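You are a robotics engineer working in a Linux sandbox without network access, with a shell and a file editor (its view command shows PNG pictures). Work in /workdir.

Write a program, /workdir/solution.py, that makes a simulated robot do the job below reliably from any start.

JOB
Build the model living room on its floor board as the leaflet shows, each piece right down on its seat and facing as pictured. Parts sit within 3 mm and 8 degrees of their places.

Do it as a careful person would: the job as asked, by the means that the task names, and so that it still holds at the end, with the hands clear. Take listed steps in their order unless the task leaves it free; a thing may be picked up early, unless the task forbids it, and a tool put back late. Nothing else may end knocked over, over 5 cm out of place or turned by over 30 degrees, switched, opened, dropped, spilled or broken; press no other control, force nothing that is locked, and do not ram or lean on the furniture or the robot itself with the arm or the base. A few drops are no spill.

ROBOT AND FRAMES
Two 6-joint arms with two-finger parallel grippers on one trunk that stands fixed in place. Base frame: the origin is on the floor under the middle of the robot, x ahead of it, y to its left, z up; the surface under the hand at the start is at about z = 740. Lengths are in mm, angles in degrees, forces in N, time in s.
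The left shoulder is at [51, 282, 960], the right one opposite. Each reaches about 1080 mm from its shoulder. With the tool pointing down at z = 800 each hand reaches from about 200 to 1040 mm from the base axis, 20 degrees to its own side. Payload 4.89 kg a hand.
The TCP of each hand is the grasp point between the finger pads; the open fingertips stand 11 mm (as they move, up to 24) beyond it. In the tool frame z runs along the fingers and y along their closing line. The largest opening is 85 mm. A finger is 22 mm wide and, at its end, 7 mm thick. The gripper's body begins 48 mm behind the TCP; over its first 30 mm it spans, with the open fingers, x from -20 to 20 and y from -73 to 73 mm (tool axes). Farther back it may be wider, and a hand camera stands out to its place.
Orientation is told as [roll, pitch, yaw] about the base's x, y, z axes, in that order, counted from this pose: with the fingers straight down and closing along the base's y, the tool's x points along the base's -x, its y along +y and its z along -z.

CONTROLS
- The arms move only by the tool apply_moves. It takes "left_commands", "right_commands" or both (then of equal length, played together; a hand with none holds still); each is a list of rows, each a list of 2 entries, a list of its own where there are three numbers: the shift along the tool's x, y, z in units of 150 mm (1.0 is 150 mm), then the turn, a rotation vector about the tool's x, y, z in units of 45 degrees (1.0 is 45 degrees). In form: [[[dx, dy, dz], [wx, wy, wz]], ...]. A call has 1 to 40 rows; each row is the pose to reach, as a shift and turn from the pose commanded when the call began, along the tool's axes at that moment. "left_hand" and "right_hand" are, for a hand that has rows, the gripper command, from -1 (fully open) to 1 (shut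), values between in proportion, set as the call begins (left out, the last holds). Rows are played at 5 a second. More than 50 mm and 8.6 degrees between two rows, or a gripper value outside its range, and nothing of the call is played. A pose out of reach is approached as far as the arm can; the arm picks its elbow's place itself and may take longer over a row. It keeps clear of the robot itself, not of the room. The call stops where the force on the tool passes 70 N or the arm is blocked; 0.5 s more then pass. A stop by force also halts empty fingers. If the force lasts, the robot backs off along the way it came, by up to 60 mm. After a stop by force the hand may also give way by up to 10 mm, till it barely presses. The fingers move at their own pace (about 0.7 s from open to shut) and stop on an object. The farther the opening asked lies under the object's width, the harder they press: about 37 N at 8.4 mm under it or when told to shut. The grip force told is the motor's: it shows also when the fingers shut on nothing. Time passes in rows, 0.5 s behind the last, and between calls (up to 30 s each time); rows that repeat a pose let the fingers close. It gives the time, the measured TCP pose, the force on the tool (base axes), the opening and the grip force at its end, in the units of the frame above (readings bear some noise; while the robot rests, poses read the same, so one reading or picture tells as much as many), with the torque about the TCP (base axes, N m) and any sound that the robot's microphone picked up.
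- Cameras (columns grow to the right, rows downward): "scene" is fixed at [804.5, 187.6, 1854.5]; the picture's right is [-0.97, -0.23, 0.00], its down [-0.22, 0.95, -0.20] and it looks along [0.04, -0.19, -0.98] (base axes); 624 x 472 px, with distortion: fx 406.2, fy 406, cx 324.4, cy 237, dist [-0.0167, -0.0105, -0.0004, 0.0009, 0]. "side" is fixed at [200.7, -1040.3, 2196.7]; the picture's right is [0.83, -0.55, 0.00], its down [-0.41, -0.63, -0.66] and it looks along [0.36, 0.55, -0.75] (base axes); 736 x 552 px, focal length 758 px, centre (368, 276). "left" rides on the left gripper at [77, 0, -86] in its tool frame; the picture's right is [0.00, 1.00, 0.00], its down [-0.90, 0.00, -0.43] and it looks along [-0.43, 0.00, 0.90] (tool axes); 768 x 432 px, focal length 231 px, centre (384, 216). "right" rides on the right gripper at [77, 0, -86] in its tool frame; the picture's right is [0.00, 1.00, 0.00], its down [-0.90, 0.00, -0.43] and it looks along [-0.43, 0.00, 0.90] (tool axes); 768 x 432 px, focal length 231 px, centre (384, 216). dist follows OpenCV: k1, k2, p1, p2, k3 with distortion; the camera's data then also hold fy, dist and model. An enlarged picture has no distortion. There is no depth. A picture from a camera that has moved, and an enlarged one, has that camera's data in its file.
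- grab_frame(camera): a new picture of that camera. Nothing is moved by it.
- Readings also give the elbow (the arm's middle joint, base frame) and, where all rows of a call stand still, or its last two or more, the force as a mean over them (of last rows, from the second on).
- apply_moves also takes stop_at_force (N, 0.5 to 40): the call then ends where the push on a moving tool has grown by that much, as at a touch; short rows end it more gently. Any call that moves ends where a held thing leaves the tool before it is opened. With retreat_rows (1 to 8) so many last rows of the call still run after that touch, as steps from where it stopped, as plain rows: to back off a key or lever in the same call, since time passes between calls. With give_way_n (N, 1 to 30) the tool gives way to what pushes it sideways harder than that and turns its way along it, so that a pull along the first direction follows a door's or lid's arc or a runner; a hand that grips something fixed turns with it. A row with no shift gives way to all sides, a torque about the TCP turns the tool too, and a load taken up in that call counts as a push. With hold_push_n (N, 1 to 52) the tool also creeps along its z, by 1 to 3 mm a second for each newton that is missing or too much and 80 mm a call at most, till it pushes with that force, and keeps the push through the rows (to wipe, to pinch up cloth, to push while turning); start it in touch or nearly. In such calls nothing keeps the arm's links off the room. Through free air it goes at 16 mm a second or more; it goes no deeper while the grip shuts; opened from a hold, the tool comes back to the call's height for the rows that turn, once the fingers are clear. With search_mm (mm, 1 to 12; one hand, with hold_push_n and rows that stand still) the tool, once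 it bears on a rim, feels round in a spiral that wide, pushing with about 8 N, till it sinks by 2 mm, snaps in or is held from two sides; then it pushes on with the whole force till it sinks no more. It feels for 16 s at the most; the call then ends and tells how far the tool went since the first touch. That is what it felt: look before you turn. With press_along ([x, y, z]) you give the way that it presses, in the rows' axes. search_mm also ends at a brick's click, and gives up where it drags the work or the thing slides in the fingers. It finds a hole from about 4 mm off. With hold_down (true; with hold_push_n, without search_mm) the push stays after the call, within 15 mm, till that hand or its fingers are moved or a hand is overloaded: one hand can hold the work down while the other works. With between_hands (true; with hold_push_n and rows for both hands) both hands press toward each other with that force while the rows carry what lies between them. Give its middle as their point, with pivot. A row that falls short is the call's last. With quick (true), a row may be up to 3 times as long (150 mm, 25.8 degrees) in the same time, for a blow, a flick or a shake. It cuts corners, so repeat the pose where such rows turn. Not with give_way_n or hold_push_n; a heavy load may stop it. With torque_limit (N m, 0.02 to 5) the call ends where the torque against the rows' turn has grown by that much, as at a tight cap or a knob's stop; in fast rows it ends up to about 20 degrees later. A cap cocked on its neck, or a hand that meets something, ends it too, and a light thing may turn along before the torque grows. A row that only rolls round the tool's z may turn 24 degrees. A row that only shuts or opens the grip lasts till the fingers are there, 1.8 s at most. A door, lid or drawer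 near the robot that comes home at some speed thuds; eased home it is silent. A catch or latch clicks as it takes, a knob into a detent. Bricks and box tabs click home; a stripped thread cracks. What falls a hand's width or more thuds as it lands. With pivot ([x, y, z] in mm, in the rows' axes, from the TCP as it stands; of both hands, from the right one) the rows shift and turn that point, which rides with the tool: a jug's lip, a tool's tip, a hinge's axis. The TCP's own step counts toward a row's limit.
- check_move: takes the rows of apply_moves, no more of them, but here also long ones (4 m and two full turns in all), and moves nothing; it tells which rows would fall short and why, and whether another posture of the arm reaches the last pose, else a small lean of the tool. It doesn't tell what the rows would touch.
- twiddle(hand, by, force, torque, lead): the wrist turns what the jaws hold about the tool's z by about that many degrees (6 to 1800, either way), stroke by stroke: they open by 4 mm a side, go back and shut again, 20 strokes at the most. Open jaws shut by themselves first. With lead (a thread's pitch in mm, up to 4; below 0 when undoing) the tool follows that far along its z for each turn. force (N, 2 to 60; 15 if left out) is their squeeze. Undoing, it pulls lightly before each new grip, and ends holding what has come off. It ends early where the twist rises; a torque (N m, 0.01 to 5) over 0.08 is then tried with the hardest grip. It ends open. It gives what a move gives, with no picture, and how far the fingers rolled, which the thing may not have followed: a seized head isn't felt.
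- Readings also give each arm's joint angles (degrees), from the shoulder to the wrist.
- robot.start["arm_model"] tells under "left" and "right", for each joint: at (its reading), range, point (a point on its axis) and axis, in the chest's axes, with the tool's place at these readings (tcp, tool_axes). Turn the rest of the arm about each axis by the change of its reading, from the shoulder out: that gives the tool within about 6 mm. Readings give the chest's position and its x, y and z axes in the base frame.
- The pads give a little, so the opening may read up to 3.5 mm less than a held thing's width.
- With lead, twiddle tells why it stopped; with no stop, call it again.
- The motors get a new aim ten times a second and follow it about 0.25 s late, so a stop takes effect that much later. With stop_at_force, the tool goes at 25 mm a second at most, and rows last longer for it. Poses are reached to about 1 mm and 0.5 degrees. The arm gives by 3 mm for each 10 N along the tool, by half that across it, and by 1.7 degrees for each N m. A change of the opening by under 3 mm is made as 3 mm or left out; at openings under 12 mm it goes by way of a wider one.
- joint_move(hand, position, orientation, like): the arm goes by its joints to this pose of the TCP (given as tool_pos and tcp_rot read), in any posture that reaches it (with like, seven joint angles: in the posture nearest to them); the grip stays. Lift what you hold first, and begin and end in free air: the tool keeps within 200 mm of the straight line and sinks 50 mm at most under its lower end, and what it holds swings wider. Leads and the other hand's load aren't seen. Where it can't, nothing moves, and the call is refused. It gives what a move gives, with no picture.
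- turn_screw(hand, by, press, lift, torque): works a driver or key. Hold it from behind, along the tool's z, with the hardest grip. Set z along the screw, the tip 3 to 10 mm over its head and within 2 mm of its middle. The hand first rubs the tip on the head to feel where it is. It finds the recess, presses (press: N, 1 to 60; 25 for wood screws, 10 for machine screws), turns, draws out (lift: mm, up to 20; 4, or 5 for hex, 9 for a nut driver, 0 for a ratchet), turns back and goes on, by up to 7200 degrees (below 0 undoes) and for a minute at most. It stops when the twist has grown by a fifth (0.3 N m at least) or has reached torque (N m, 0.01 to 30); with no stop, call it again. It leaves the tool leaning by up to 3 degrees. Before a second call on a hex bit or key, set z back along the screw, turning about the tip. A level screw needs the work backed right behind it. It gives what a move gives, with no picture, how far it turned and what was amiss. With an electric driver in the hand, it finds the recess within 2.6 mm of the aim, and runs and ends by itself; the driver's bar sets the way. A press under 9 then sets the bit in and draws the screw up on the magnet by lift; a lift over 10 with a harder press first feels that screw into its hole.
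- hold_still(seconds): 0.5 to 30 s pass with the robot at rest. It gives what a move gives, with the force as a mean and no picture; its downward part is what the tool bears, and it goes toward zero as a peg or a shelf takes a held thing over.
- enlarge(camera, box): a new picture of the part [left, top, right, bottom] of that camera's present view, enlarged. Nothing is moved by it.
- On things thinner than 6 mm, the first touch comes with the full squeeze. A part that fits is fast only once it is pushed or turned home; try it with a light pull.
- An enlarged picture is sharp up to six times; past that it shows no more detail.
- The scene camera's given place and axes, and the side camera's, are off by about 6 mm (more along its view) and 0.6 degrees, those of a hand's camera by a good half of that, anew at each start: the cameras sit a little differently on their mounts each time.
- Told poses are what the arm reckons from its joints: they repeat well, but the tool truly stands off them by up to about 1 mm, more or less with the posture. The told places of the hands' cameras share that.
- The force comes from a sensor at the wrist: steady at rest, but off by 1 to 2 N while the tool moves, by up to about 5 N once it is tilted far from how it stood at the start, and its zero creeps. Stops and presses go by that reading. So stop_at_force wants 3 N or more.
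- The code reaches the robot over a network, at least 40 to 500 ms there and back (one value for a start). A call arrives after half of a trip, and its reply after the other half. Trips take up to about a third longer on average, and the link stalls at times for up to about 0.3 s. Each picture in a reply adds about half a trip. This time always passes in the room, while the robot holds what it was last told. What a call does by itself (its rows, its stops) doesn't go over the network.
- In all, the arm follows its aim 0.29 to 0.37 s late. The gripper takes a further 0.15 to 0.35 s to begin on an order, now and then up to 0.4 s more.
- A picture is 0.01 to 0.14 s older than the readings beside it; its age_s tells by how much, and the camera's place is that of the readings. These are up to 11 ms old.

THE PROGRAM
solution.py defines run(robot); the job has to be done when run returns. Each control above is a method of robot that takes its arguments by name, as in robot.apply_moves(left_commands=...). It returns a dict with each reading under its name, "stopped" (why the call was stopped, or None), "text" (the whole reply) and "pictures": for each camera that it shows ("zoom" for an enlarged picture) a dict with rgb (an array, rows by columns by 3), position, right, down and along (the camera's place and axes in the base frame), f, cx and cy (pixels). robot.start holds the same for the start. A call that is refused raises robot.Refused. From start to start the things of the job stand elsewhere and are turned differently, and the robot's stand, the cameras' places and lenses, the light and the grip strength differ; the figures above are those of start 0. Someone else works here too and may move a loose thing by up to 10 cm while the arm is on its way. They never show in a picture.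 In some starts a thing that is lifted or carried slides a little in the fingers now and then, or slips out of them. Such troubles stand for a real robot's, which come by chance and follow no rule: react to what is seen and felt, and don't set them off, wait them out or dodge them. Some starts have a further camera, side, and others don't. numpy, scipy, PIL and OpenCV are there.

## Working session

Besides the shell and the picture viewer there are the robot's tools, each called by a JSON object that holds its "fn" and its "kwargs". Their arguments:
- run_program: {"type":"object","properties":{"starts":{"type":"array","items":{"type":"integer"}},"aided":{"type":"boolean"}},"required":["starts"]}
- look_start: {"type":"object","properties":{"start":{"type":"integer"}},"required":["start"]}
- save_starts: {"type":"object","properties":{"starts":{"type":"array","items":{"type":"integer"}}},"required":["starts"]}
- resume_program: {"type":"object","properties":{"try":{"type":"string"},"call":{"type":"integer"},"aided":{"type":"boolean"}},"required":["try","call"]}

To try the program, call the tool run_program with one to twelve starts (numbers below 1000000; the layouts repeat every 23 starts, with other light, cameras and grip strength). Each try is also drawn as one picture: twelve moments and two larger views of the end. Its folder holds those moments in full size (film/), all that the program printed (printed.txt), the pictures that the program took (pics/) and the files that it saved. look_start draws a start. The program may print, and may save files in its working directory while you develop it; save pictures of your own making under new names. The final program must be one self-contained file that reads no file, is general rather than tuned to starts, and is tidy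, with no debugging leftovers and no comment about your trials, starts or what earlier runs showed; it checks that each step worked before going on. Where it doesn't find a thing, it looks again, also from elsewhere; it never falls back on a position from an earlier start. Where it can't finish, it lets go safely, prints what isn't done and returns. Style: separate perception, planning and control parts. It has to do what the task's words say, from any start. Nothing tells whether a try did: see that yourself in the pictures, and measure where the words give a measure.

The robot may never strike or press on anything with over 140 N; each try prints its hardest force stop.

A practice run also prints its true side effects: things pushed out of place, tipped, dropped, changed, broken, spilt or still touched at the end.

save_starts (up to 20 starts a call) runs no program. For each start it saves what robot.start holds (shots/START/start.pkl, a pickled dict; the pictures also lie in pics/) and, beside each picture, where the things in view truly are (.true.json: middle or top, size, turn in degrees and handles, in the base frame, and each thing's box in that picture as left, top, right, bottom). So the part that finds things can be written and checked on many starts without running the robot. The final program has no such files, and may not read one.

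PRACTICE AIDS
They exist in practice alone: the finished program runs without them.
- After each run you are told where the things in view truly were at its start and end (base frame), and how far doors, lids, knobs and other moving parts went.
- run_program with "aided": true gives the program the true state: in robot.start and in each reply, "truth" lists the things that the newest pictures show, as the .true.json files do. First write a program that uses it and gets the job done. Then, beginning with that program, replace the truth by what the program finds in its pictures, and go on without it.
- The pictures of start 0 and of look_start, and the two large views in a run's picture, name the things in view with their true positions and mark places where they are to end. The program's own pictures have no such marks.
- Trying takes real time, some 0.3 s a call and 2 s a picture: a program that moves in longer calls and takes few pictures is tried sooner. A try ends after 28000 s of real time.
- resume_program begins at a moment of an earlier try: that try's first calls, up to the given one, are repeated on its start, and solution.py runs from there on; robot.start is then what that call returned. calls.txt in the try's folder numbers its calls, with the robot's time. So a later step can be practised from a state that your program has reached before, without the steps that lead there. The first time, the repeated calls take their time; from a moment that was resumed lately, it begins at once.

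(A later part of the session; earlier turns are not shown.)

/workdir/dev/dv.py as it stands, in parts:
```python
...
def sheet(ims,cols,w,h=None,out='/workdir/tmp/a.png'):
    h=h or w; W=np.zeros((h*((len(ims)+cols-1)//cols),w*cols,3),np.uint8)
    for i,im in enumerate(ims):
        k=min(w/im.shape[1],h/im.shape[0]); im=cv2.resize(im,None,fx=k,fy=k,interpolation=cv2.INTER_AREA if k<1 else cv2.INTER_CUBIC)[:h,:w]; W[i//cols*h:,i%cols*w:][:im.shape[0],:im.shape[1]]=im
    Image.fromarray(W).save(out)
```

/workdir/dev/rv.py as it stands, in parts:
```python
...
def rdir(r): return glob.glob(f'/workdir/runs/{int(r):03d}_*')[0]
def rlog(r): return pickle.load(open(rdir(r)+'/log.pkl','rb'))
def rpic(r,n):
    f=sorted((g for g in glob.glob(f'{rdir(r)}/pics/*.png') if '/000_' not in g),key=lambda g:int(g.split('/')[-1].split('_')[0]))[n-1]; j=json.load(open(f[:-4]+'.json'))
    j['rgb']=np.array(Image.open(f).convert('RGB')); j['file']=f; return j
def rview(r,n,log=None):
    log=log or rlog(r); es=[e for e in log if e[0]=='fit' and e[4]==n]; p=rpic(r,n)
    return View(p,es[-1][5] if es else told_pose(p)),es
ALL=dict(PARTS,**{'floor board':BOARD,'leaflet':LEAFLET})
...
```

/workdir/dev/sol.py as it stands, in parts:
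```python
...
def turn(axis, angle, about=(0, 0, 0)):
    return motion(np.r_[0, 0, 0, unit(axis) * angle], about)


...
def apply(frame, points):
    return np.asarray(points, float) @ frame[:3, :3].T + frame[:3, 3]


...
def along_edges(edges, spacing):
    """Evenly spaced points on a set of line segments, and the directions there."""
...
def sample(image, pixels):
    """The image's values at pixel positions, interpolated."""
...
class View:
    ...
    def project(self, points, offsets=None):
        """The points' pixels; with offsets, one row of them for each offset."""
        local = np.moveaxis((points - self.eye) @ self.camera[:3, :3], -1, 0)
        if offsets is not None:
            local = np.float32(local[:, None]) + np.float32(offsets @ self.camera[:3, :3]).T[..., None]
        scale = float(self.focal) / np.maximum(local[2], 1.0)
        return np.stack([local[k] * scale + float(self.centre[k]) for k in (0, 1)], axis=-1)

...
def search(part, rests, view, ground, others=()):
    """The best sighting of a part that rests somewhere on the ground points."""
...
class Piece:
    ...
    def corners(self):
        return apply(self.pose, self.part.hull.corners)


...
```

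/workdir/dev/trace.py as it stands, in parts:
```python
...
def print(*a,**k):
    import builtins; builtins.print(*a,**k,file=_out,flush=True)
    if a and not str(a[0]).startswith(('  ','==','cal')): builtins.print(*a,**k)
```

```bash
cd /workdir && for s in 24 40 44 26; do echo "#### $s"; grep -m1 -A12 "== fireplace" runs/011_start$s/trace.txt | cut -c1-150 | awk 'NR>1&&/^==/{exit}1'; done; for s in 24 29 32 44; do grep -m1 -A5 "== lamp shade" runs/011_start$s/trace.txt | cut -c1-130 | grep -E "plan|held|shut"; done; cat > dev/calls.py <<'E'
from rv import *
def calls(r): return [e for e in rlog(r) if e[0]=='call']
if __name__=='__main__':
  C=calls(sys.argv[1])
  for i in range(int(sys.argv[2]),int(sys.argv[3])):
    _,k,kw,rep=C[i]
    if k!='apply_moves': continue
    h='left' if 'left_commands' in kw else 'right'; g=kw.get(h+'_hand')
    print(i+1,h[0],len(kw[h+'_commands']),'' if g is None else f'cmd{(1-g)*42.5:.0f}','gap',rep[h+'_finger_gap'],'G',rep[h+'_grip_force'],'F',np.round(rep[h+'_contact_force']),np.round(rep[h+'_tool_pos']),(rep['stopped'] or '')[30:60])
E
sed -i "s#def rdir(r): .*#def rdir(r): return '/workdir/runs/%03d_start%s'%(int(r.split('_')[0]),r.split('_')[1])#" dev/rv.py
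```

```text
#### 24
== fireplace wall #0 call 378 t 683 real 1028
   near p182 fireplace wall q0.87 sh1.00 [ 0.8  0.1 -0.3]
   plan [1072.4 -384.8] VIA [ 864.8 -523.6] r w20 o55/31 tilt0 tip[ 0.0  0.0 93.3] skew26 lean0 sl13/103 c1.6
   near p184 fireplace wall q0.95 sh1.00 [-0.7 -0.1  0.1]
   stop: stopped in row 2 (right hand): the held thing left the tool; the commanded pose is now the measured one
fireplace wall: the fingers didn't shut on it
   search fireplace wall x1 q0.36 [1037.4 -341.4  739.8] [-0.0 -0.0  1.0]
   search fireplace wall x1 q0.36 [1037.4 -341.4  739.8] [-0.0 -0.0  1.0]
   search fireplace wall x2 q0.86 [1111.0 -370.3  749.6] [-0.0  1.0  0.1]
#### 40
== fireplace wall #0 call 413 t 811 real 1259
   near p244 fireplace wall q0.99 sh1.00 [-0.5  0.0 -0.4]
   plan [1084.1 -383.7] VIA [ 806.1 -494.8] r w20 o56/31 tilt0 tip[ 0.0  0.0 93.3] skew30 lean0 sl12/164 c2.0
   near p246 fireplace wall q0.97 sh1.00 [-0.3 -0.2  0.2]
fireplace wall: the fingers didn't shut on it
   near p256 window wall q0.33 sh0.74 [ 0.0  0.0 -0.0]
   search fireplace wall x1 q0.32 [1045.5 -368.9  739.2] [ 0.0 -0.0  1.0]
   search fireplace wall x1 q0.32 [1045.5 -368.9  739.2] [ 0.0 -0.0  1.0]
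   search fireplace wall x2 q0.78 [1141.1 -401.2  748.9] [0.0 1.0 0.1]
#### 44
== fireplace wall #0 call 316 t 519 real 715
   near p161 fireplace wall q0.98 sh1.00 [-0.5  0.0 -0.1]
   plan [1088.6 -297.4] VIA [ 685.0 -305.3] r w20 o57/31 tilt0 tip[ 0.0  0.0 93.3] skew32 lean0 sl14/277 c2.2
   near p163 fireplace wall q0.96 sh0.98 [-0.0  0.2  0.1]
   stop: stopped in row 2 (right hand): the held thing left the tool; the commanded pose is now the measured one
fireplace wall: the fingers didn't shut on it
   search fireplace wall x1 q0.31 [1085.4 -288.7  740.5] [-0.0 -0.0  1.0]
   search fireplace wall x1 q0.31 [1085.4 -288.7  740.5] [-0.0 -0.0  1.0]
   search fireplace wall x2 q0.76 [1143.8 -297.7  750.3] [0.0 1.0 0.1]
#### 26
== fireplace wall #0 call 668 t 1019 real 1506
   near p460 fireplace wall q0.76 sh1.00 [1.5 0.7 0.1]
   plan [ 626.4 -343.7] VIA [ 567.6 -377.8] r w20 o38/31 tilt125 tip[44.0  0.0 66.3] skew0 lean90 sl261/494 c2.0
   near p462 fireplace wall q0.75 sh1.00 [-0.2  0.3 -0.1]
   held p463 s0.97 len772 [ 0.1  0.1 -0.1 -0.6  0.1  0.2] gap [19.9]
   held p464 s0.97 len775 [-0.1  0.0  0.1  0.3  0.1  0.0] gap [19.9]
   held p465 s0.95 len772 [ 0.0 -0.1 -0.1 -0.0 -0.0 -0.0] gap [19.9]
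   board s0.81 len1745 [-1.7  0.2 -0.6]
   lower -0.4 off [-0.3 -0.0 -0.4  0.0  0.2 -0.1] F [-0.1 -1.7 -0.3]
   near p467 fireplace wall q0.53 sh1.00 [ 1.6  0.3 -0.0]
fireplace wall: it isn't where it was
   near p477 sofa arm q0.97 sh0.76 [10.9 -9.8  3.9]
   search fireplace wall x1 q0.39 [ 632.7 -387.1  740.3] [-0.0 -0.0  1.0]
   plan [ 884.0 -368.6]  r w35 o53/46 tilt25 tip[2.8 1.0 8.5] skew0 lean0 sl193/28 c1.1
   held p210 s0.97 len158 [ 0.5 -0.1 -0.2 -0.3 -0.3  0.3] gap [34.0]
   held p211 s0.93 len158 [-0.1  0.0  0.1 -0.2  0.1  0.2] gap [34.0]
   plan [ 905.0 -396.9]  r w35 o53/46 tilt25 tip[2.8 1.0 8.5] skew0 lean0 sl171/28 c1.1
   held p238 s0.99 len138 [-0.0 -0.1  0.1  0.0  0.1  0.0] gap [33.2]
   held p239 s0.99 len138 [-0.1  0.0  0.2 -0.1  0.0  0.0] gap [33.2]
   plan [ 906.6 -454.0]  r w35 o53/46 tilt25 tip[2.8 1.0 8.5] skew0 lean0 sl172/27 c1.1
   held p216 s0.99 len160 [ 0.5 -0.0  0.2  0.1  0.2 -0.0] gap [34.0]
   held p217 s0.96 len160 [-0.1  0.0  0.1 -0.0  0.0  0.0] gap [34.0]
   plan [ 833.4 -378.8]  r w35 o53/46 tilt40 tip[ 4.6  3.9 11.5] skew0 lean0 sl270/21 c2.1
lamp shade: the fingers didn't shut on it
```

```bash
cd /workdir && python3 dev/calls.py 11_44 322 341; echo; grep -m1 "== lamp shade" runs/011_start44/trace.txt;  grep -m1 "== lamp shade" runs/011_start24/trace.txt; python3 - <<'E'
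import sys; sys.path.insert(0,'dev')
from calls import *
import re
for r in ('10_2','11_24','11_26','11_29','11_32','11_40','11_44'):
    n=int(re.search(r'== lamp shade #0 call (\d+)',open(rdir(r)+'/trace.txt').read()).group(1)); C=calls(r)
    for _,k,kw,rep in C[n:n+14]:
        if kw.get('right_hand')==1: print(r,rep['right_finger_gap'],rep['right_grip_force'],[l for l in rep['text'].split('\n') if 'ound' in l or 'crack' in l])
E
```

```text
323 r 8  gap 57.0 G 0.0 F [-1. -1. -2.] [1077. -297.  854.] 
324 r 2  gap 57.0 G 0.1 F [-2. -0. -2.] [1077. -297.  854.] 
325 r 3 cmd42 gap 42.3 G 0.1 F [-1. -0. -2.] [1077. -297.  854.] 
326 r 2  gap 42.3 G 0.0 F [-1. -1. -2.] [1078. -297.  854.] 
327 r 3 cmd38 gap 38.5 G 0.4 F [-1. -1. -2.] [1077. -297.  854.] 
328 r 2  gap 38.5 G 0.7 F [-0. -1. -2.] [1078. -296.  854.] 
329 r 3 cmd34 gap 35.7 G 7.1 F [-1. -1.  2.] [1078. -296.  856.] 
330 r 2  gap 33.9 G 1.5 F [-2. -1.  4.] [1080. -297.  858.] 
331 r 3 cmd30 gap 29.7 G 0.1 F [-1. -1.  0.] [1080. -297.  859.]  the held thing left the tool;
332 r 2  gap 30.4 G 0.8 F [-2. -2.  4.] [1080. -297.  858.] 
333 r 3 cmd27 gap 27.6 G 3.7 F [-2. -2.  3.] [1081. -297.  859.] 
334 r 2  gap 27.6 G 4.1 F [-3. -3.  6.] [1081. -297.  859.] 
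335 r 3 cmd23 gap 27.6 G 19.0 F [-3. -2.  7.] [1081. -297.  859.] 
336 r 3 cmd0 gap 27.3 G 40.9 F [-4. -3.  8.] [1080. -297.  859.] 
337 r 3 cmd57 gap 57.0 G 0.0 F [-0. -1. -2.] [1080. -297.  858.] 
338 r 3  gap 57.0 G 0.0 F [-1. -1. -2.] [1062. -296.  874.] 
339 r 19 cmd85 gap 85.0 G 0.1 F [-0. -0. -1.] [ 420. -479. 1050.] 

== lamp shade #0 call 393 t 664 real 909
== lamp shade #0 call 433 t 801 real 1220
10_2 32.8 29.2 []
11_24 34.0 24.6 []
11_26 22.4 43.3 []
11_29 33.2 25.5 []
11_32 34.0 34.7 []
11_40 26.5 41.8 []
11_44 27.3 41.8 []
```

```bash
cd /workdir && cat > dev/sec.sh <<'E'
#!/bin/bash
# sec.sh run_start pattern [count]: sections of a trace
f=$(printf "/workdir/runs/%03d_start%s/trace.txt" ${1%_*} ${1#*_})
awk -v p="$2" -v n=${3:-1} '/^==/{on=($0~p); if(on)k++; if(k>n)exit} on' $f | cut -c1-150
E
chmod +x dev/sec.sh; head -12 runs/011_start40/trace.txt | cut -c1-170; dev/sec.sh 11_40 "window" ; dev/sec.sh 11_24 sideboard; dev/sec.sh 11_26 sideboard; dev/sec.sh 11_29 "sofa arm" 2
```

```text
cal [0.92, 0.87, 0.88, 0.92, 0.92, 0.93] [ 0.5  2.9 -9.1  0.4 -0.1 -0.2] [ 0.6  3.7 -4.2  0.6 -0.0 -0.3] [-0.4  0.7  1.2] [866.1 -74.8 739.2  -0.0   0.1   0.1] pads 0.76
   search window wall x1 q0.50 [1030.4  134.8  739.1] [-0.0 -0.0  1.0]
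   search lamp stand x1 q0.50 [ 915.3 -341.5  739.2] [-0.0  0.0  1.0]
   search pouffe x1 q0.58 [ 839.2 -332.3  739.2] [0.0 0.0 1.0]
   search window wall x1 q0.50 [1030.4  134.8  739.1] [-0.0 -0.0  1.0]
   search lamp stand x1 q0.50 [ 915.3 -341.5  739.2] [-0.0  0.0  1.0]
   search lamp stand x1 q0.34 [ 908.2 -337.4  757.2] [ 1.0  0.1 -0.1]
   search pouffe x1 q0.58 [ 839.2 -332.3  739.2] [0.0 0.0 1.0]
   search pouffe x3 q0.57 [ 838.5 -331.5  769.9] [-0.0 -0.0 -1.0]
== pouffe #0 call 25 t 46 real 361
   near p18 pouffe q0.97 sh1.00 [-0.7  0.5 -0.0]
   no plan [ 838.5 -331.8  739.2] [0.0 0.0 1.0]
== window wall #0 call 446 t 849 real 1366
   near p258 window wall q0.54 sh0.77 [-0.7  0.1  0.0]
window wall: it isn't where it was
   search window wall x1 q0.34 [1009.4  151.9  739.2] [ 0.0 -0.0  1.0]
   search window wall x1 q0.34 [1009.4  151.9  739.2] [ 0.0 -0.0  1.0]
   search window wall x2 q0.80 [1042.4  163.2  749.2] [0.0 1.0 0.0]
== sideboard #0 call 324 t 599 real 939
   near p155 sideboard q0.97 sh1.00 [-0.0 -0.0 -0.8]
   plan [ 976.2 -340.1]  r w32 o50/43 tilt15 tip[ 6.0  0.0 42.8] skew0 lean0 sl18/225 c1.6
   near p157 sideboard q0.98 sh1.00 [ 0.4 -0.2 -0.1]
   held p158 s0.99 len390 [ 0.1 -0.0  1.2 -0.1 -0.2  0.0] gap [32.1]
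   held p159 s0.98 len390 [-0.0 -0.1  0.2 -0.0  0.1 -0.0] gap [32.1]
   held p160 s0.99 len390 [ 0.2  0.0 -0.1  0.0 -0.1  0.0] gap [32.1]
   board s0.93 len1138 [ 1.0 -0.2  0.1]
   lower -0.3 off [ 1.0 -0.5 -0.3 -0.1 -0.1 -0.1] F [ 1.4  0.5 -0.1]
   board s0.90 len1462 [ 0.7 -0.2  0.3]
   SEATED True p162 s1.00 len419 [ 1.3 -0.4 -0.6 -0.1 -0.6 -0.1]
== sideboard #0 call 587 t 886 real 1372
   near p424 sideboard q0.99 sh1.00 [ 0.3  0.0 -0.1]
   no plan [ 962.6 -357.1  740.3] [-0.0  0.0  1.0]
   near p426 fireplace wall q0.93 sh1.00 [ 0.0  0.1 -0.4]
   near p428 fireplace wall q0.94 sh1.00 [-0.3  0.1 -0.1]
   held p429 s0.97 len540 [ 0.2 -0.1  1.7  0.1 -0.4  0.0] gap [19.9]
   held p430 s0.95 len542 [-0.1 -0.2  0.3  0.0  0.0  0.1] gap [19.9]
   held p431 s0.99 len542 [-0.2  0.0 -0.1  0.1  0.4  0.1] gap [19.9]
   board s0.88 len718 [-0.3 -0.1 -0.2]
   lower -0.0 off [ 0.7  0.4 -0.0  0.2 -0.0 -0.3] F [ 0.7 -0.2  0.8]
   near p433 sideboard q0.99 sh1.00 [0.1 0.0 0.1]
   plan [ 962.7 -357.0]  r w32 o50/43 tilt0 tip[ 0.0  0.0 40.8] skew0 lean0 sl17/152 c1.4
   near p435 sideboard q0.93 sh1.00 [ 0.1  0.1 -0.1]
   held p436 s0.87 len394 [-0.8  0.1  0.5  0.0  0.0 -0.1] gap [31.8]
   held p437 s0.98 len394 [ 0.1 -0.1 -0.2  0.0  0.4  0.1] gap [31.8]
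   held p438 s0.99 len394 [ 0.1 -0.1 -0.1  0.1 -0.0 -0.0] gap [31.8]
   board s0.73 len1285 [ 0.0 -0.2 -0.1]
   lower -0.5 off [ 0.2  0.1 -0.5 -0.1  0.3 -0.1] F [ 0.5 -0.1  0.5]
   board s0.77 len1665 [-0.2 -0.0 -0.3]
   SEATED True p440 s0.97 len449 [ 0.3  0.2 -0.6 -0.1 -0.5 -0.1]
== sofa arm #0 call 153 t 318 real 495
   near p79 sofa arm q0.99 sh1.00 [-0.5 -0.6 -0.9]
   plan [887.8 270.3]  l w58 o76/69 tilt35 tip[-12.0   0.0  12.9] skew0 lean0 sl54/8 c4.0
   near p81 sofa arm q1.00 sh1.00 [ 0.3  0.4 -0.0]
   held p82 s1.00 len154 [-0.4  0.0  0.3 -0.1 -0.0 -0.0] gap [58.1]
   held p83 s0.87 len153 [ 0.3  0.1 -0.3 -0.2  7.0 -0.2] gap [58.1]
   held p84 s0.87 len139 [-0.4  0.3 -0.2 -0.6  2.3 -1.0] gap [58.1]
   board s0.88 len1485 [ 0.3 -0.3 -0.7]
   held p85 s0.94 len114 [ -1.5  -0.1   2.0  -0.2 -20.0   0.5] gap [58.1]
   held p86 s0.96 len115 [ 0.0 -0.3 -0.3  0.0 -0.0  0.2] gap [58.1]
   board s0.88 len1542 [ 0.4 -0.1 -0.5]
   held p87 s0.78 len183 [-18.0  -0.2  15.5   0.3  22.1   0.1] gap [58.1]
   held p88 s0.85 len183 [-0.2 -0.0 -1.6  0.1  2.0  0.1] gap [58.1]
   board s0.90 len1455 [ 0.3 -0.2 -0.6]
sofa arm: it can't be put down as it is held
   lower -7.8 off [ 0.1 -0.0 -7.8 -0.2 -0.1 -0.1] F [-1.0  0.6  1.0]
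   near p98 sofa arm q0.96 sh1.00 [-6.9  3.3 -0.2]
== sofa arm #0 call 188 t 376 real 561
   near p100 sofa arm q0.99 sh1.00 [ 0.2 -0.1  0.1]
   plan [ 618.1 -100.1]  l w58 o76/66 tilt10 tip[-4.5  0.0  8.4] skew0 lean0 sl215/25 c2.8
   near p102 sofa arm q0.37 sh1.00 [ 0.0  0.4 -0.0]
sofa arm: it has been moved
   search sofa arm x1 q0.97 [538.9 -64.0 739.6] [ 0.0 -0.0  1.0]
```

```bash
cd /workdir && python3 dev/rv.py 11_29:82 83 84 85 86 87 11_24:155 157 11_40:258
```

```text
(no output)
```

View /workdir/tmp/a.png

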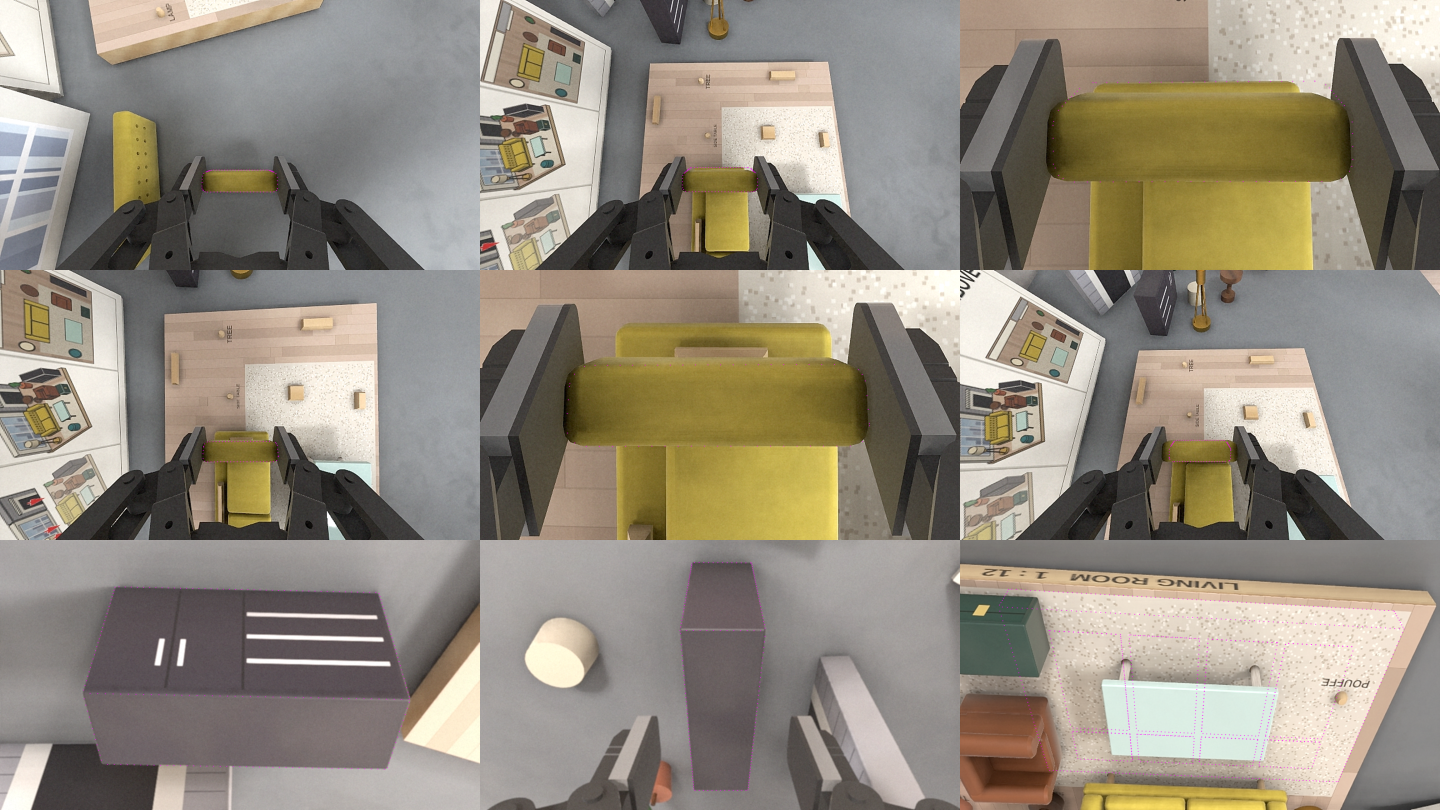

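```bash
cd /workdir && cat > dev/face.py <<'E'
from rv import *
def face(v,part,F,k=4,y=None):
    y=part.solids[0].corners[:,1].min() if y is None else y; w,h=part.size[0]/2+4,part.size[2]+4
    xs,zs=np.meshgrid(np.arange(-w,w,1/k),np.arange(h,-4,-1/k)); P=np.stack([xs,0*xs+y,zs],-1)
    im=sample(v.rgb,v.project(apply(F,P.reshape(-1,3)))).reshape(xs.shape+(3,)).clip(0,255).astype(np.uint8)
    for m in part.marks:
        for p in along_edges(m.edges,1.5)[0]: im[min(int((h-p[2])*k+.5),len(im)-1),int((p[0]+w)*k+.5)]=(255,0,0)
    return im
if __name__=='__main__':
    ims=[]
    for r,name,flip in (('11_24','sideboard',1),('11_32','sideboard',0),('11_32','window wall',0),('11_29','window wall',0),('11_32','sofa back',0),('11_32','trunk',0)):
        L=rlog(r); e=[e for e in L if e[0]=='fit' and e[1]=='near' and e[2]==name and 'zoom' in rpic(r,e[4])['file']][0]; v,_=rview(r,e[4],L); p=ALL[name]
        ims.append(face(v,p,e[3]@turn(Z,180*flip),int(700/(p.size[0]+8))))
    sheet(ims,2,700,400)
E
python3 dev/face.py
```

```text
(no output)
```

View /workdir/tmp/a.png

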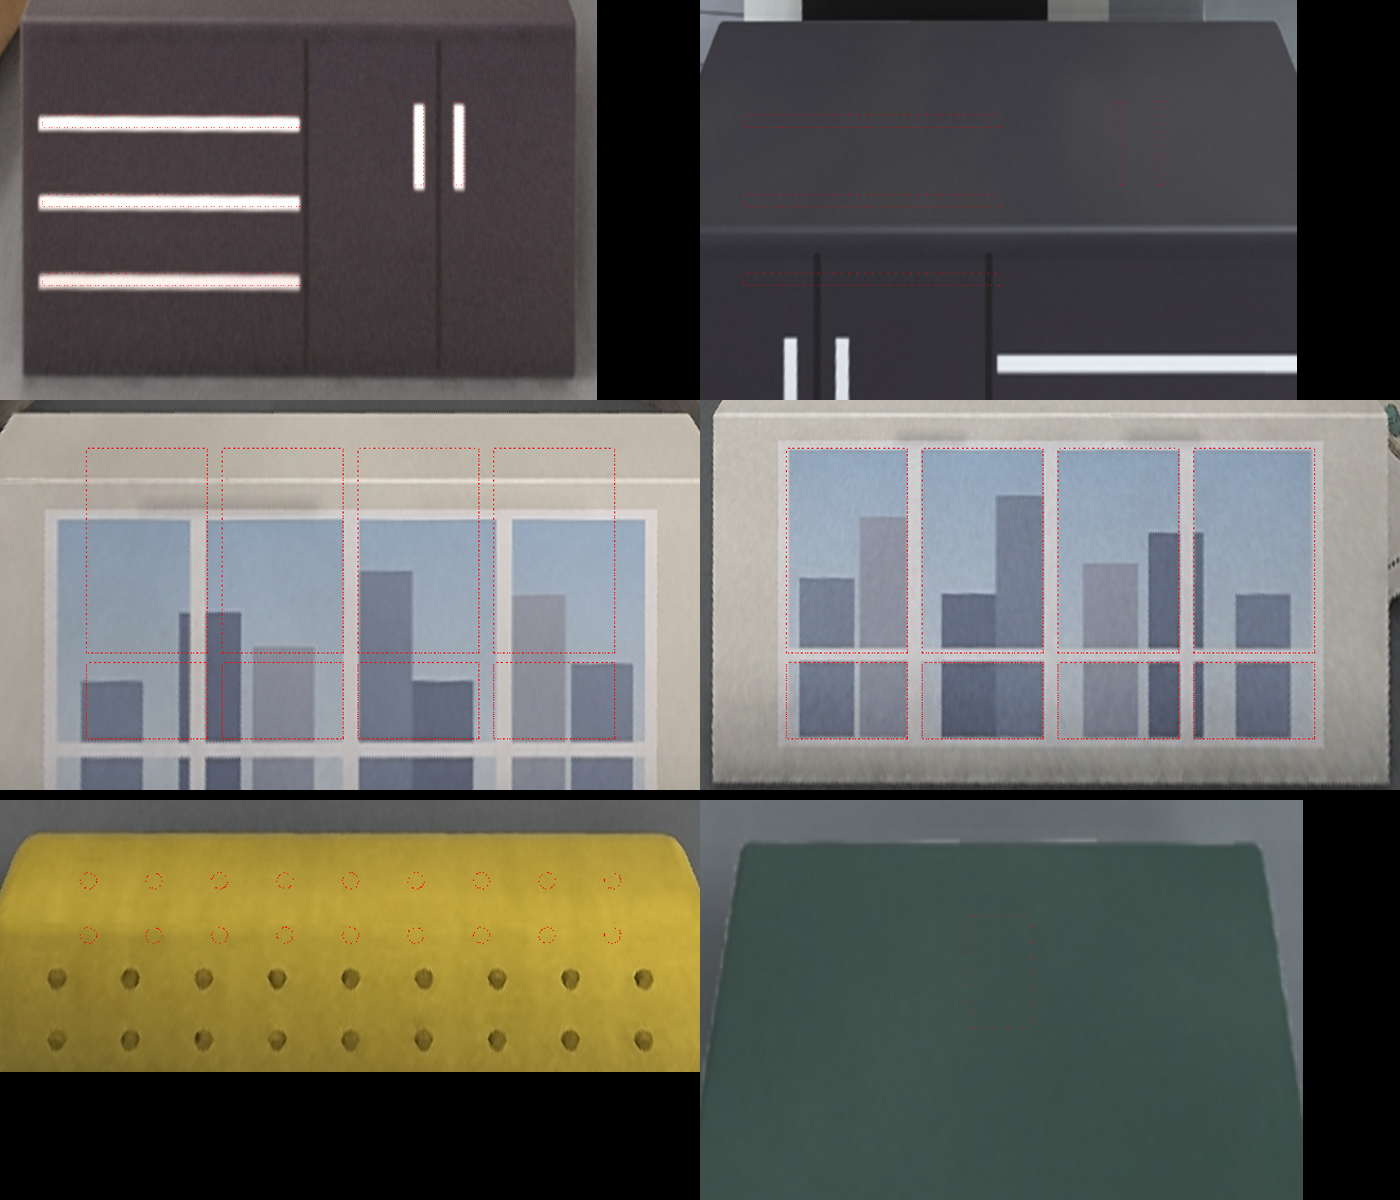

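```bash
cd /workdir && cat > dev/odd.py <<'E'
import sys,re,glob
for f in sorted(g for a in sys.argv[1:] for g in glob.glob(f'/workdir/runs/{int(a):03d}_*/trace.txt')):
    head=''; print('##',f.split('/')[-2])
    for l in open(f):
        l=l.rstrip()
        if l.startswith('=='): head=l[3:].split(' call')[0]; continue
        n=[float(x) for x in re.findall(r'-?\d+\.\d+',l)]; k=l.split()[0] if l.split() else ''
        odd={'held':lambda:n[0]<.75 or max(map(abs,n[1:7]))>2,'lower':lambda:abs(n[0])>1.7,'SEATED':lambda:'False' in l or n[0]<.75 or max(map(abs,n[1:4]))>1.5,
             'board':lambda:max(map(abs,n[1:4]))>1.7,'near':lambda:False,'FEEL':lambda:True,'stop:':lambda:True,'text:':lambda:True}.get(k,lambda:False)()
        if odd: print(' ',head,'|',re.sub(' +',' ',l.strip())[:100])
E
python3 dev/odd.py 11 | grep -v "held thing left"; python3 - <<'E'
import sys; sys.path.insert(0,'dev')
from calls import *
import re
for r in ('11_29','11_32','11_44'):
    n=int(re.search(r'== window wall #0 call (\d+)',open(rdir(r)+'/trace.txt').read()).group(1)); C=calls(r); print(r,end=' ')
    for _,k,kw,rep in C[n+5:n+32]:
        if 'left_hand' in kw: print(f"{(1-kw['left_hand'])*42.5:.0f}:{rep['left_finger_gap']}/G{rep['left_grip_force']:.0f}/z{rep['left_contact_force'][2]:.0f}",end=' ')
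    print()
E
```

```text
## 011_start24
  sofa base #0 | lower 5.7 off [ 0.1 -0.0 5.7 0.4 0.1 0.2] F [-0.6 -0.7 1.5]
  sofa base #0 | lower 5.6 off [ 0.4 0.5 5.6 0.4 -0.3 0.5] F [-0.6 0.0 1.3]
  sofa base #0 | stop: stopped in row 2 (right hand): it sank and bears again, or is held from two sides; the command
  sofa base #0 | FEEL 0.5 off [-0.0 -1.2 0.5 0.2 0.0 0.4] F [-0.6 0.3 2.0]
  armchair #0 | held p177 s0.73 len534 [-0.1 0.0 -0.2 0.1 -0.6 -0.4] gap [55.6]
  window wall #0 | SEATED False p203 s0.93 len2368 [ 0.3 1.3 5.4 -0.5 -0.5 0.4]
## 011_start26
  lamp shade #0 | text: heard: crash
## 011_start29
  sofa arm #0 | held p83 s0.87 len153 [ 0.3 0.1 -0.3 -0.2 7.0 -0.2] gap [58.1]
  sofa arm #0 | held p84 s0.87 len139 [-0.4 0.3 -0.2 -0.6 2.3 -1.0] gap [58.1]
  sofa arm #0 | held p85 s0.94 len114 [ -1.5 -0.1 2.0 -0.2 -20.0 0.5] gap [58.1]
  sofa arm #0 | held p87 s0.78 len183 [-18.0 -0.2 15.5 0.3 22.1 0.1] gap [58.1]
  sofa arm #0 | lower -7.8 off [ 0.1 -0.0 -7.8 -0.2 -0.1 -0.1] F [-1.0 0.6 1.0]
  window wall #0 | held p219 s0.95 len375 [ 0.5 0.0 2.9 0.0 0.2 -0.2] gap [20.0]
  window wall #0 | SEATED False p231 s0.99 len2095 [-0.2 -0.4 4.0 -0.8 -0.2 0.1]
## 011_start32
  coffee table #0 | lower 4.2 off [ 0.5 -1.0 4.2 -0.7 -0.1 -0.3] F [0.1 0.3 0.8]
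  sideboard #0 | held p159 s0.98 len390 [ 1.7 -0.0 2.8 -0.3 -2.1 -0.4] gap [32.0]
  fireplace wall #0 | lower 6.0 off [ 0.7 -0.2 6.0 0.3 -0.5 -0.2] F [0.6 0.4 0.8]
  fireplace wall #0 | lower 6.0 off [ 0.2 0.4 6.0 0.2 -0.5 -0.2] F [0.4 0.8 0.6]
  fireplace wall #0 | stop: stopped in row 2 (right hand): it sank and bears again, or is held from two sides; the command
  fireplace wall #0 | FEEL 0.0 off [-2.1 1.1 0.0 0.6 -1.2 0.1] F [0.2 0.1 1.5]
  window wall #0 | held p195 s0.85 len380 [ 1.6 0.1 3.2 0.3 0.4 -0.1] gap [20.0]
  window wall #0 | lower 5.0 off [ 0.1 -0.4 5.0 -0.3 -0.1 0.2] F [0.9 2.9 0.4]
## 011_start40
  sofa back #0 | lower 2.4 off [-0.8 -0.6 2.4 -0.0 0.2 0.3] F [-1.0 -1.2 1.8]
  sofa back #0 | lower 1.9 off [-0.3 -0.6 1.9 0.1 -0.2 0.2] F [-0.7 -0.9 2.7]
  sofa back #0 | SEATED True p204 s0.99 len293 [ 0.2 -0.1 1.7 0.1 -0.3 0.2]
  lamp shade #0 | text: heard: crash
## 011_start44
  sofa arm #0 | SEATED False p74 s0.85 len187 [-0.2 -2.2 0.6 -5.1 0.5 0.2]
  sofa arm #0 | held p83 s1.00 len122 [-0.1 -0.1 -0.5 0.1 2.3 -0.0] gap [58.1]
  window wall #0 | held p177 s0.85 len402 [ 2.2 -0.2 16.5 0.1 3.1 0.3] gap [19.9]
  window wall #0 | held p178 s0.87 len402 [ 0.2 0.3 -2.2 -0.1 -2.0 -0.4] gap [19.9]
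  lamp shade #0 | text: heard: crash
11_29 38:38.9/G0/z0 34:34.8/G0/z-1 31:30.8/G0/z-0 27:26.7/G0/z-0 23:22.7/G0/z-0 0:20.0/G26/z-0 31:31.3/G0/z1 85:85.3/G0/z-0 38:38.1/G0/z0 
11_32 42:42.8/G0/z1 38:38.8/G0/z1 35:35.6/G1/z0 31:32.4/G4/z5 27:32.0/G21/z7 23:22.4/G0/z-0 0:20.0/G35/z-0 31:31.2/G0/z1 85:85.2/G0/z0 38:38.4/G0/z-0 
11_44 44:44.1/G0/z2 39:39.9/G0/z2 35:35.7/G0/z2 31:31.5/G0/z2 27:26.9/G0/z2 23:22.8/G0/z2 0:19.9/G44/z2 31:31.1/G0/z1 85:84.7/G0/z2 38:37.4/G0/z1 
```

```bash
cd /workdir && dev/sec.sh 11_24 window | tail -12; dev/sec.sh 11_29 window | tail -6;  dev/sec.sh 11_32 window | tail -14; grep -h "^cal" runs/011*/trace.txt
```

```text
   near p196 window wall q0.74 sh1.00 [ 0.2 -0.4  0.1]
   plan [805.5 286.6]  l w20 o38/31 tilt50 tip[-84.0   0.0  90.3] skew0 lean3 sl156/9 c6.8
   near p198 window wall q0.97 sh1.00 [-0.2 -0.4 -0.1]
   held p199 s0.99 len628 [ 0.2 -0.0  0.0 -0.3 -0.2  0.0] gap [20.0]
   held p200 s1.00 len625 [ 0.0 -0.0 -0.0  0.2  0.0  0.1] gap [20.0]
   held p201 s1.00 len628 [-0.1 -0.0 -0.0 -0.1  0.0 -0.2] gap [20.0]
   board s0.96 len930 [0.1 0.1 0.2]
   lower 0.7 off [ 0.3 -1.3  0.7 -0.5 -0.0 -0.0] F [ 0.7 -1.7  1.9]
   board s0.99 len1250 [0.2 0.8 0.2]
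   SEATED False p203 s0.93 len2368 [ 0.3  1.3  5.4 -0.5 -0.5  0.4]
   board s1.00 len775 [-0.6  0.5  0.0]
   SEATED True p205 s0.78 len2788 [0.5 0.8 0.6 0.2 0.1 0.6]
   board s0.95 len592 [ 0.4  0.2 -0.9]
   lower -0.7 off [ 0.5 -0.5 -0.7 -0.0  0.2 -0.1] F [ 1.3 -0.4  1.4]
   board s0.98 len945 [ 0.1  0.2 -1.3]
   SEATED False p231 s0.99 len2095 [-0.2 -0.4  4.0 -0.8 -0.2  0.1]
   board s1.00 len758 [ 0.3  0.3 -0.1]
   SEATED True p233 s0.82 len2882 [ 0.3 -0.2  0.3  0.0  0.2  0.3]
   board s0.98 len902 [ 0.5 -0.2 -1.0]
   held p204 s0.96 len612 [-0.0 -0.0  0.1  0.2  0.1  0.2] gap [20.0]
   held p205 s0.96 len610 [ 0.0 -0.1 -0.0  0.1 -0.1  0.2] gap [20.0]
   board s0.99 len932 [ 0.0 -0.5 -0.8]
   lower 5.0 off [ 0.1 -0.4  5.0 -0.3 -0.1  0.2] F [0.9 2.9 0.4]
   held p206 s1.00 len620 [-0.4  0.4  0.7 -0.7  1.0 -1.0] gap [20.0]
   held p207 s1.00 len625 [ 0.0 -0.2  0.0 -0.1 -0.1 -0.1] gap [20.0]
   board s0.97 len838 [ 0.3 -0.1 -0.9]
   held p208 s1.00 len622 [ 0.0 -0.0 -0.1  0.2 -0.0  0.2] gap [20.0]
   held p209 s0.99 len625 [ 0.5 -0.0 -0.3 -0.1 -0.2 -0.1] gap [20.0]
   board s0.82 len1068 [ 0.1 -0.3 -1.3]
   lower -0.1 off [ 0.1  0.1 -0.1 -0.2 -0.2 -0.1] F [1.6 0.5 0.8]
   board s0.99 len1252 [ 0.0  0.1 -1.0]
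   SEATED True p211 s0.94 len2395 [ 0.5  0.7  0.1 -0.2 -0.1  0.7]
cal [0.91, 0.85, 0.92, 0.89, 0.89, 0.89] [ 0.2 -2.1  3.6  0.0  0.0 -0.3] [-1.1  4.0  2.6 -0.2  0.2 -0.2] [-0.6 -0.3  0.3] [864.8 -73.6 739.8   0.0   0.0   0.2] pads 0.73
cal [0.9, 0.86, 0.88, 0.92, 0.92, 0.91] [ 0.0 -2.6 -0.3 -0.2  0.0  0.1] [ 3.4 -2.6 -5.1  0.2  0.3  0.1] [ 0.1  0.4 -0.1] [864.9 -74.4 740.3   0.0   0.0  -0.1] pads 0.74
cal [0.95, 0.87, 0.91, 0.93, 0.91, 0.93] [ 0.4 -1.8  5.8 -0.1 -0.1  0.1] [ 1.8  0.8 -2.5  0.1 -0.1  0.1] [0.4 0.2 0.8] [864.8 -73.3 739.6   0.0  -0.0   0.2] pads 0.75
cal [0.85, 0.86, 0.95, 0.89, 0.92, 0.95] [-1.6 -2.3  4.1  0.2 -0.0 -0.1] [-0.4 -1.0  2.3  0.0 -0.0  0.2] [-0.3 -0.5  0.2] [864.9 -74.9 740.2  -0.1   0.0  -0.0] pads 0.59
cal [0.92, 0.87, 0.88, 0.92, 0.92, 0.93] [ 0.5  2.9 -9.1  0.4 -0.1 -0.2] [ 0.6  3.7 -4.2  0.6 -0.0 -0.3] [-0.4  0.7  1.2] [866.1 -74.8 739.2  -0.0   0.1   0.1] pads 0.76
cal [0.93, 0.86, 0.89, 0.89, 0.91, 0.9] [ 0.0 -1.1 -4.3  0.1 -0.2 -0.1] [-2.7 -2.3 -3.4 -0.2  0.0 -0.1] [-0.2 -0.5  0.4] [865.0  24.7 740.5   0.0  -0.0  -0.0] pads 0.73
```

```bash
cd /workdir && python3 dev/rv.py 11_29:231 11_24:203 11_44:74 11_32:205
```

```text
(no output)
```

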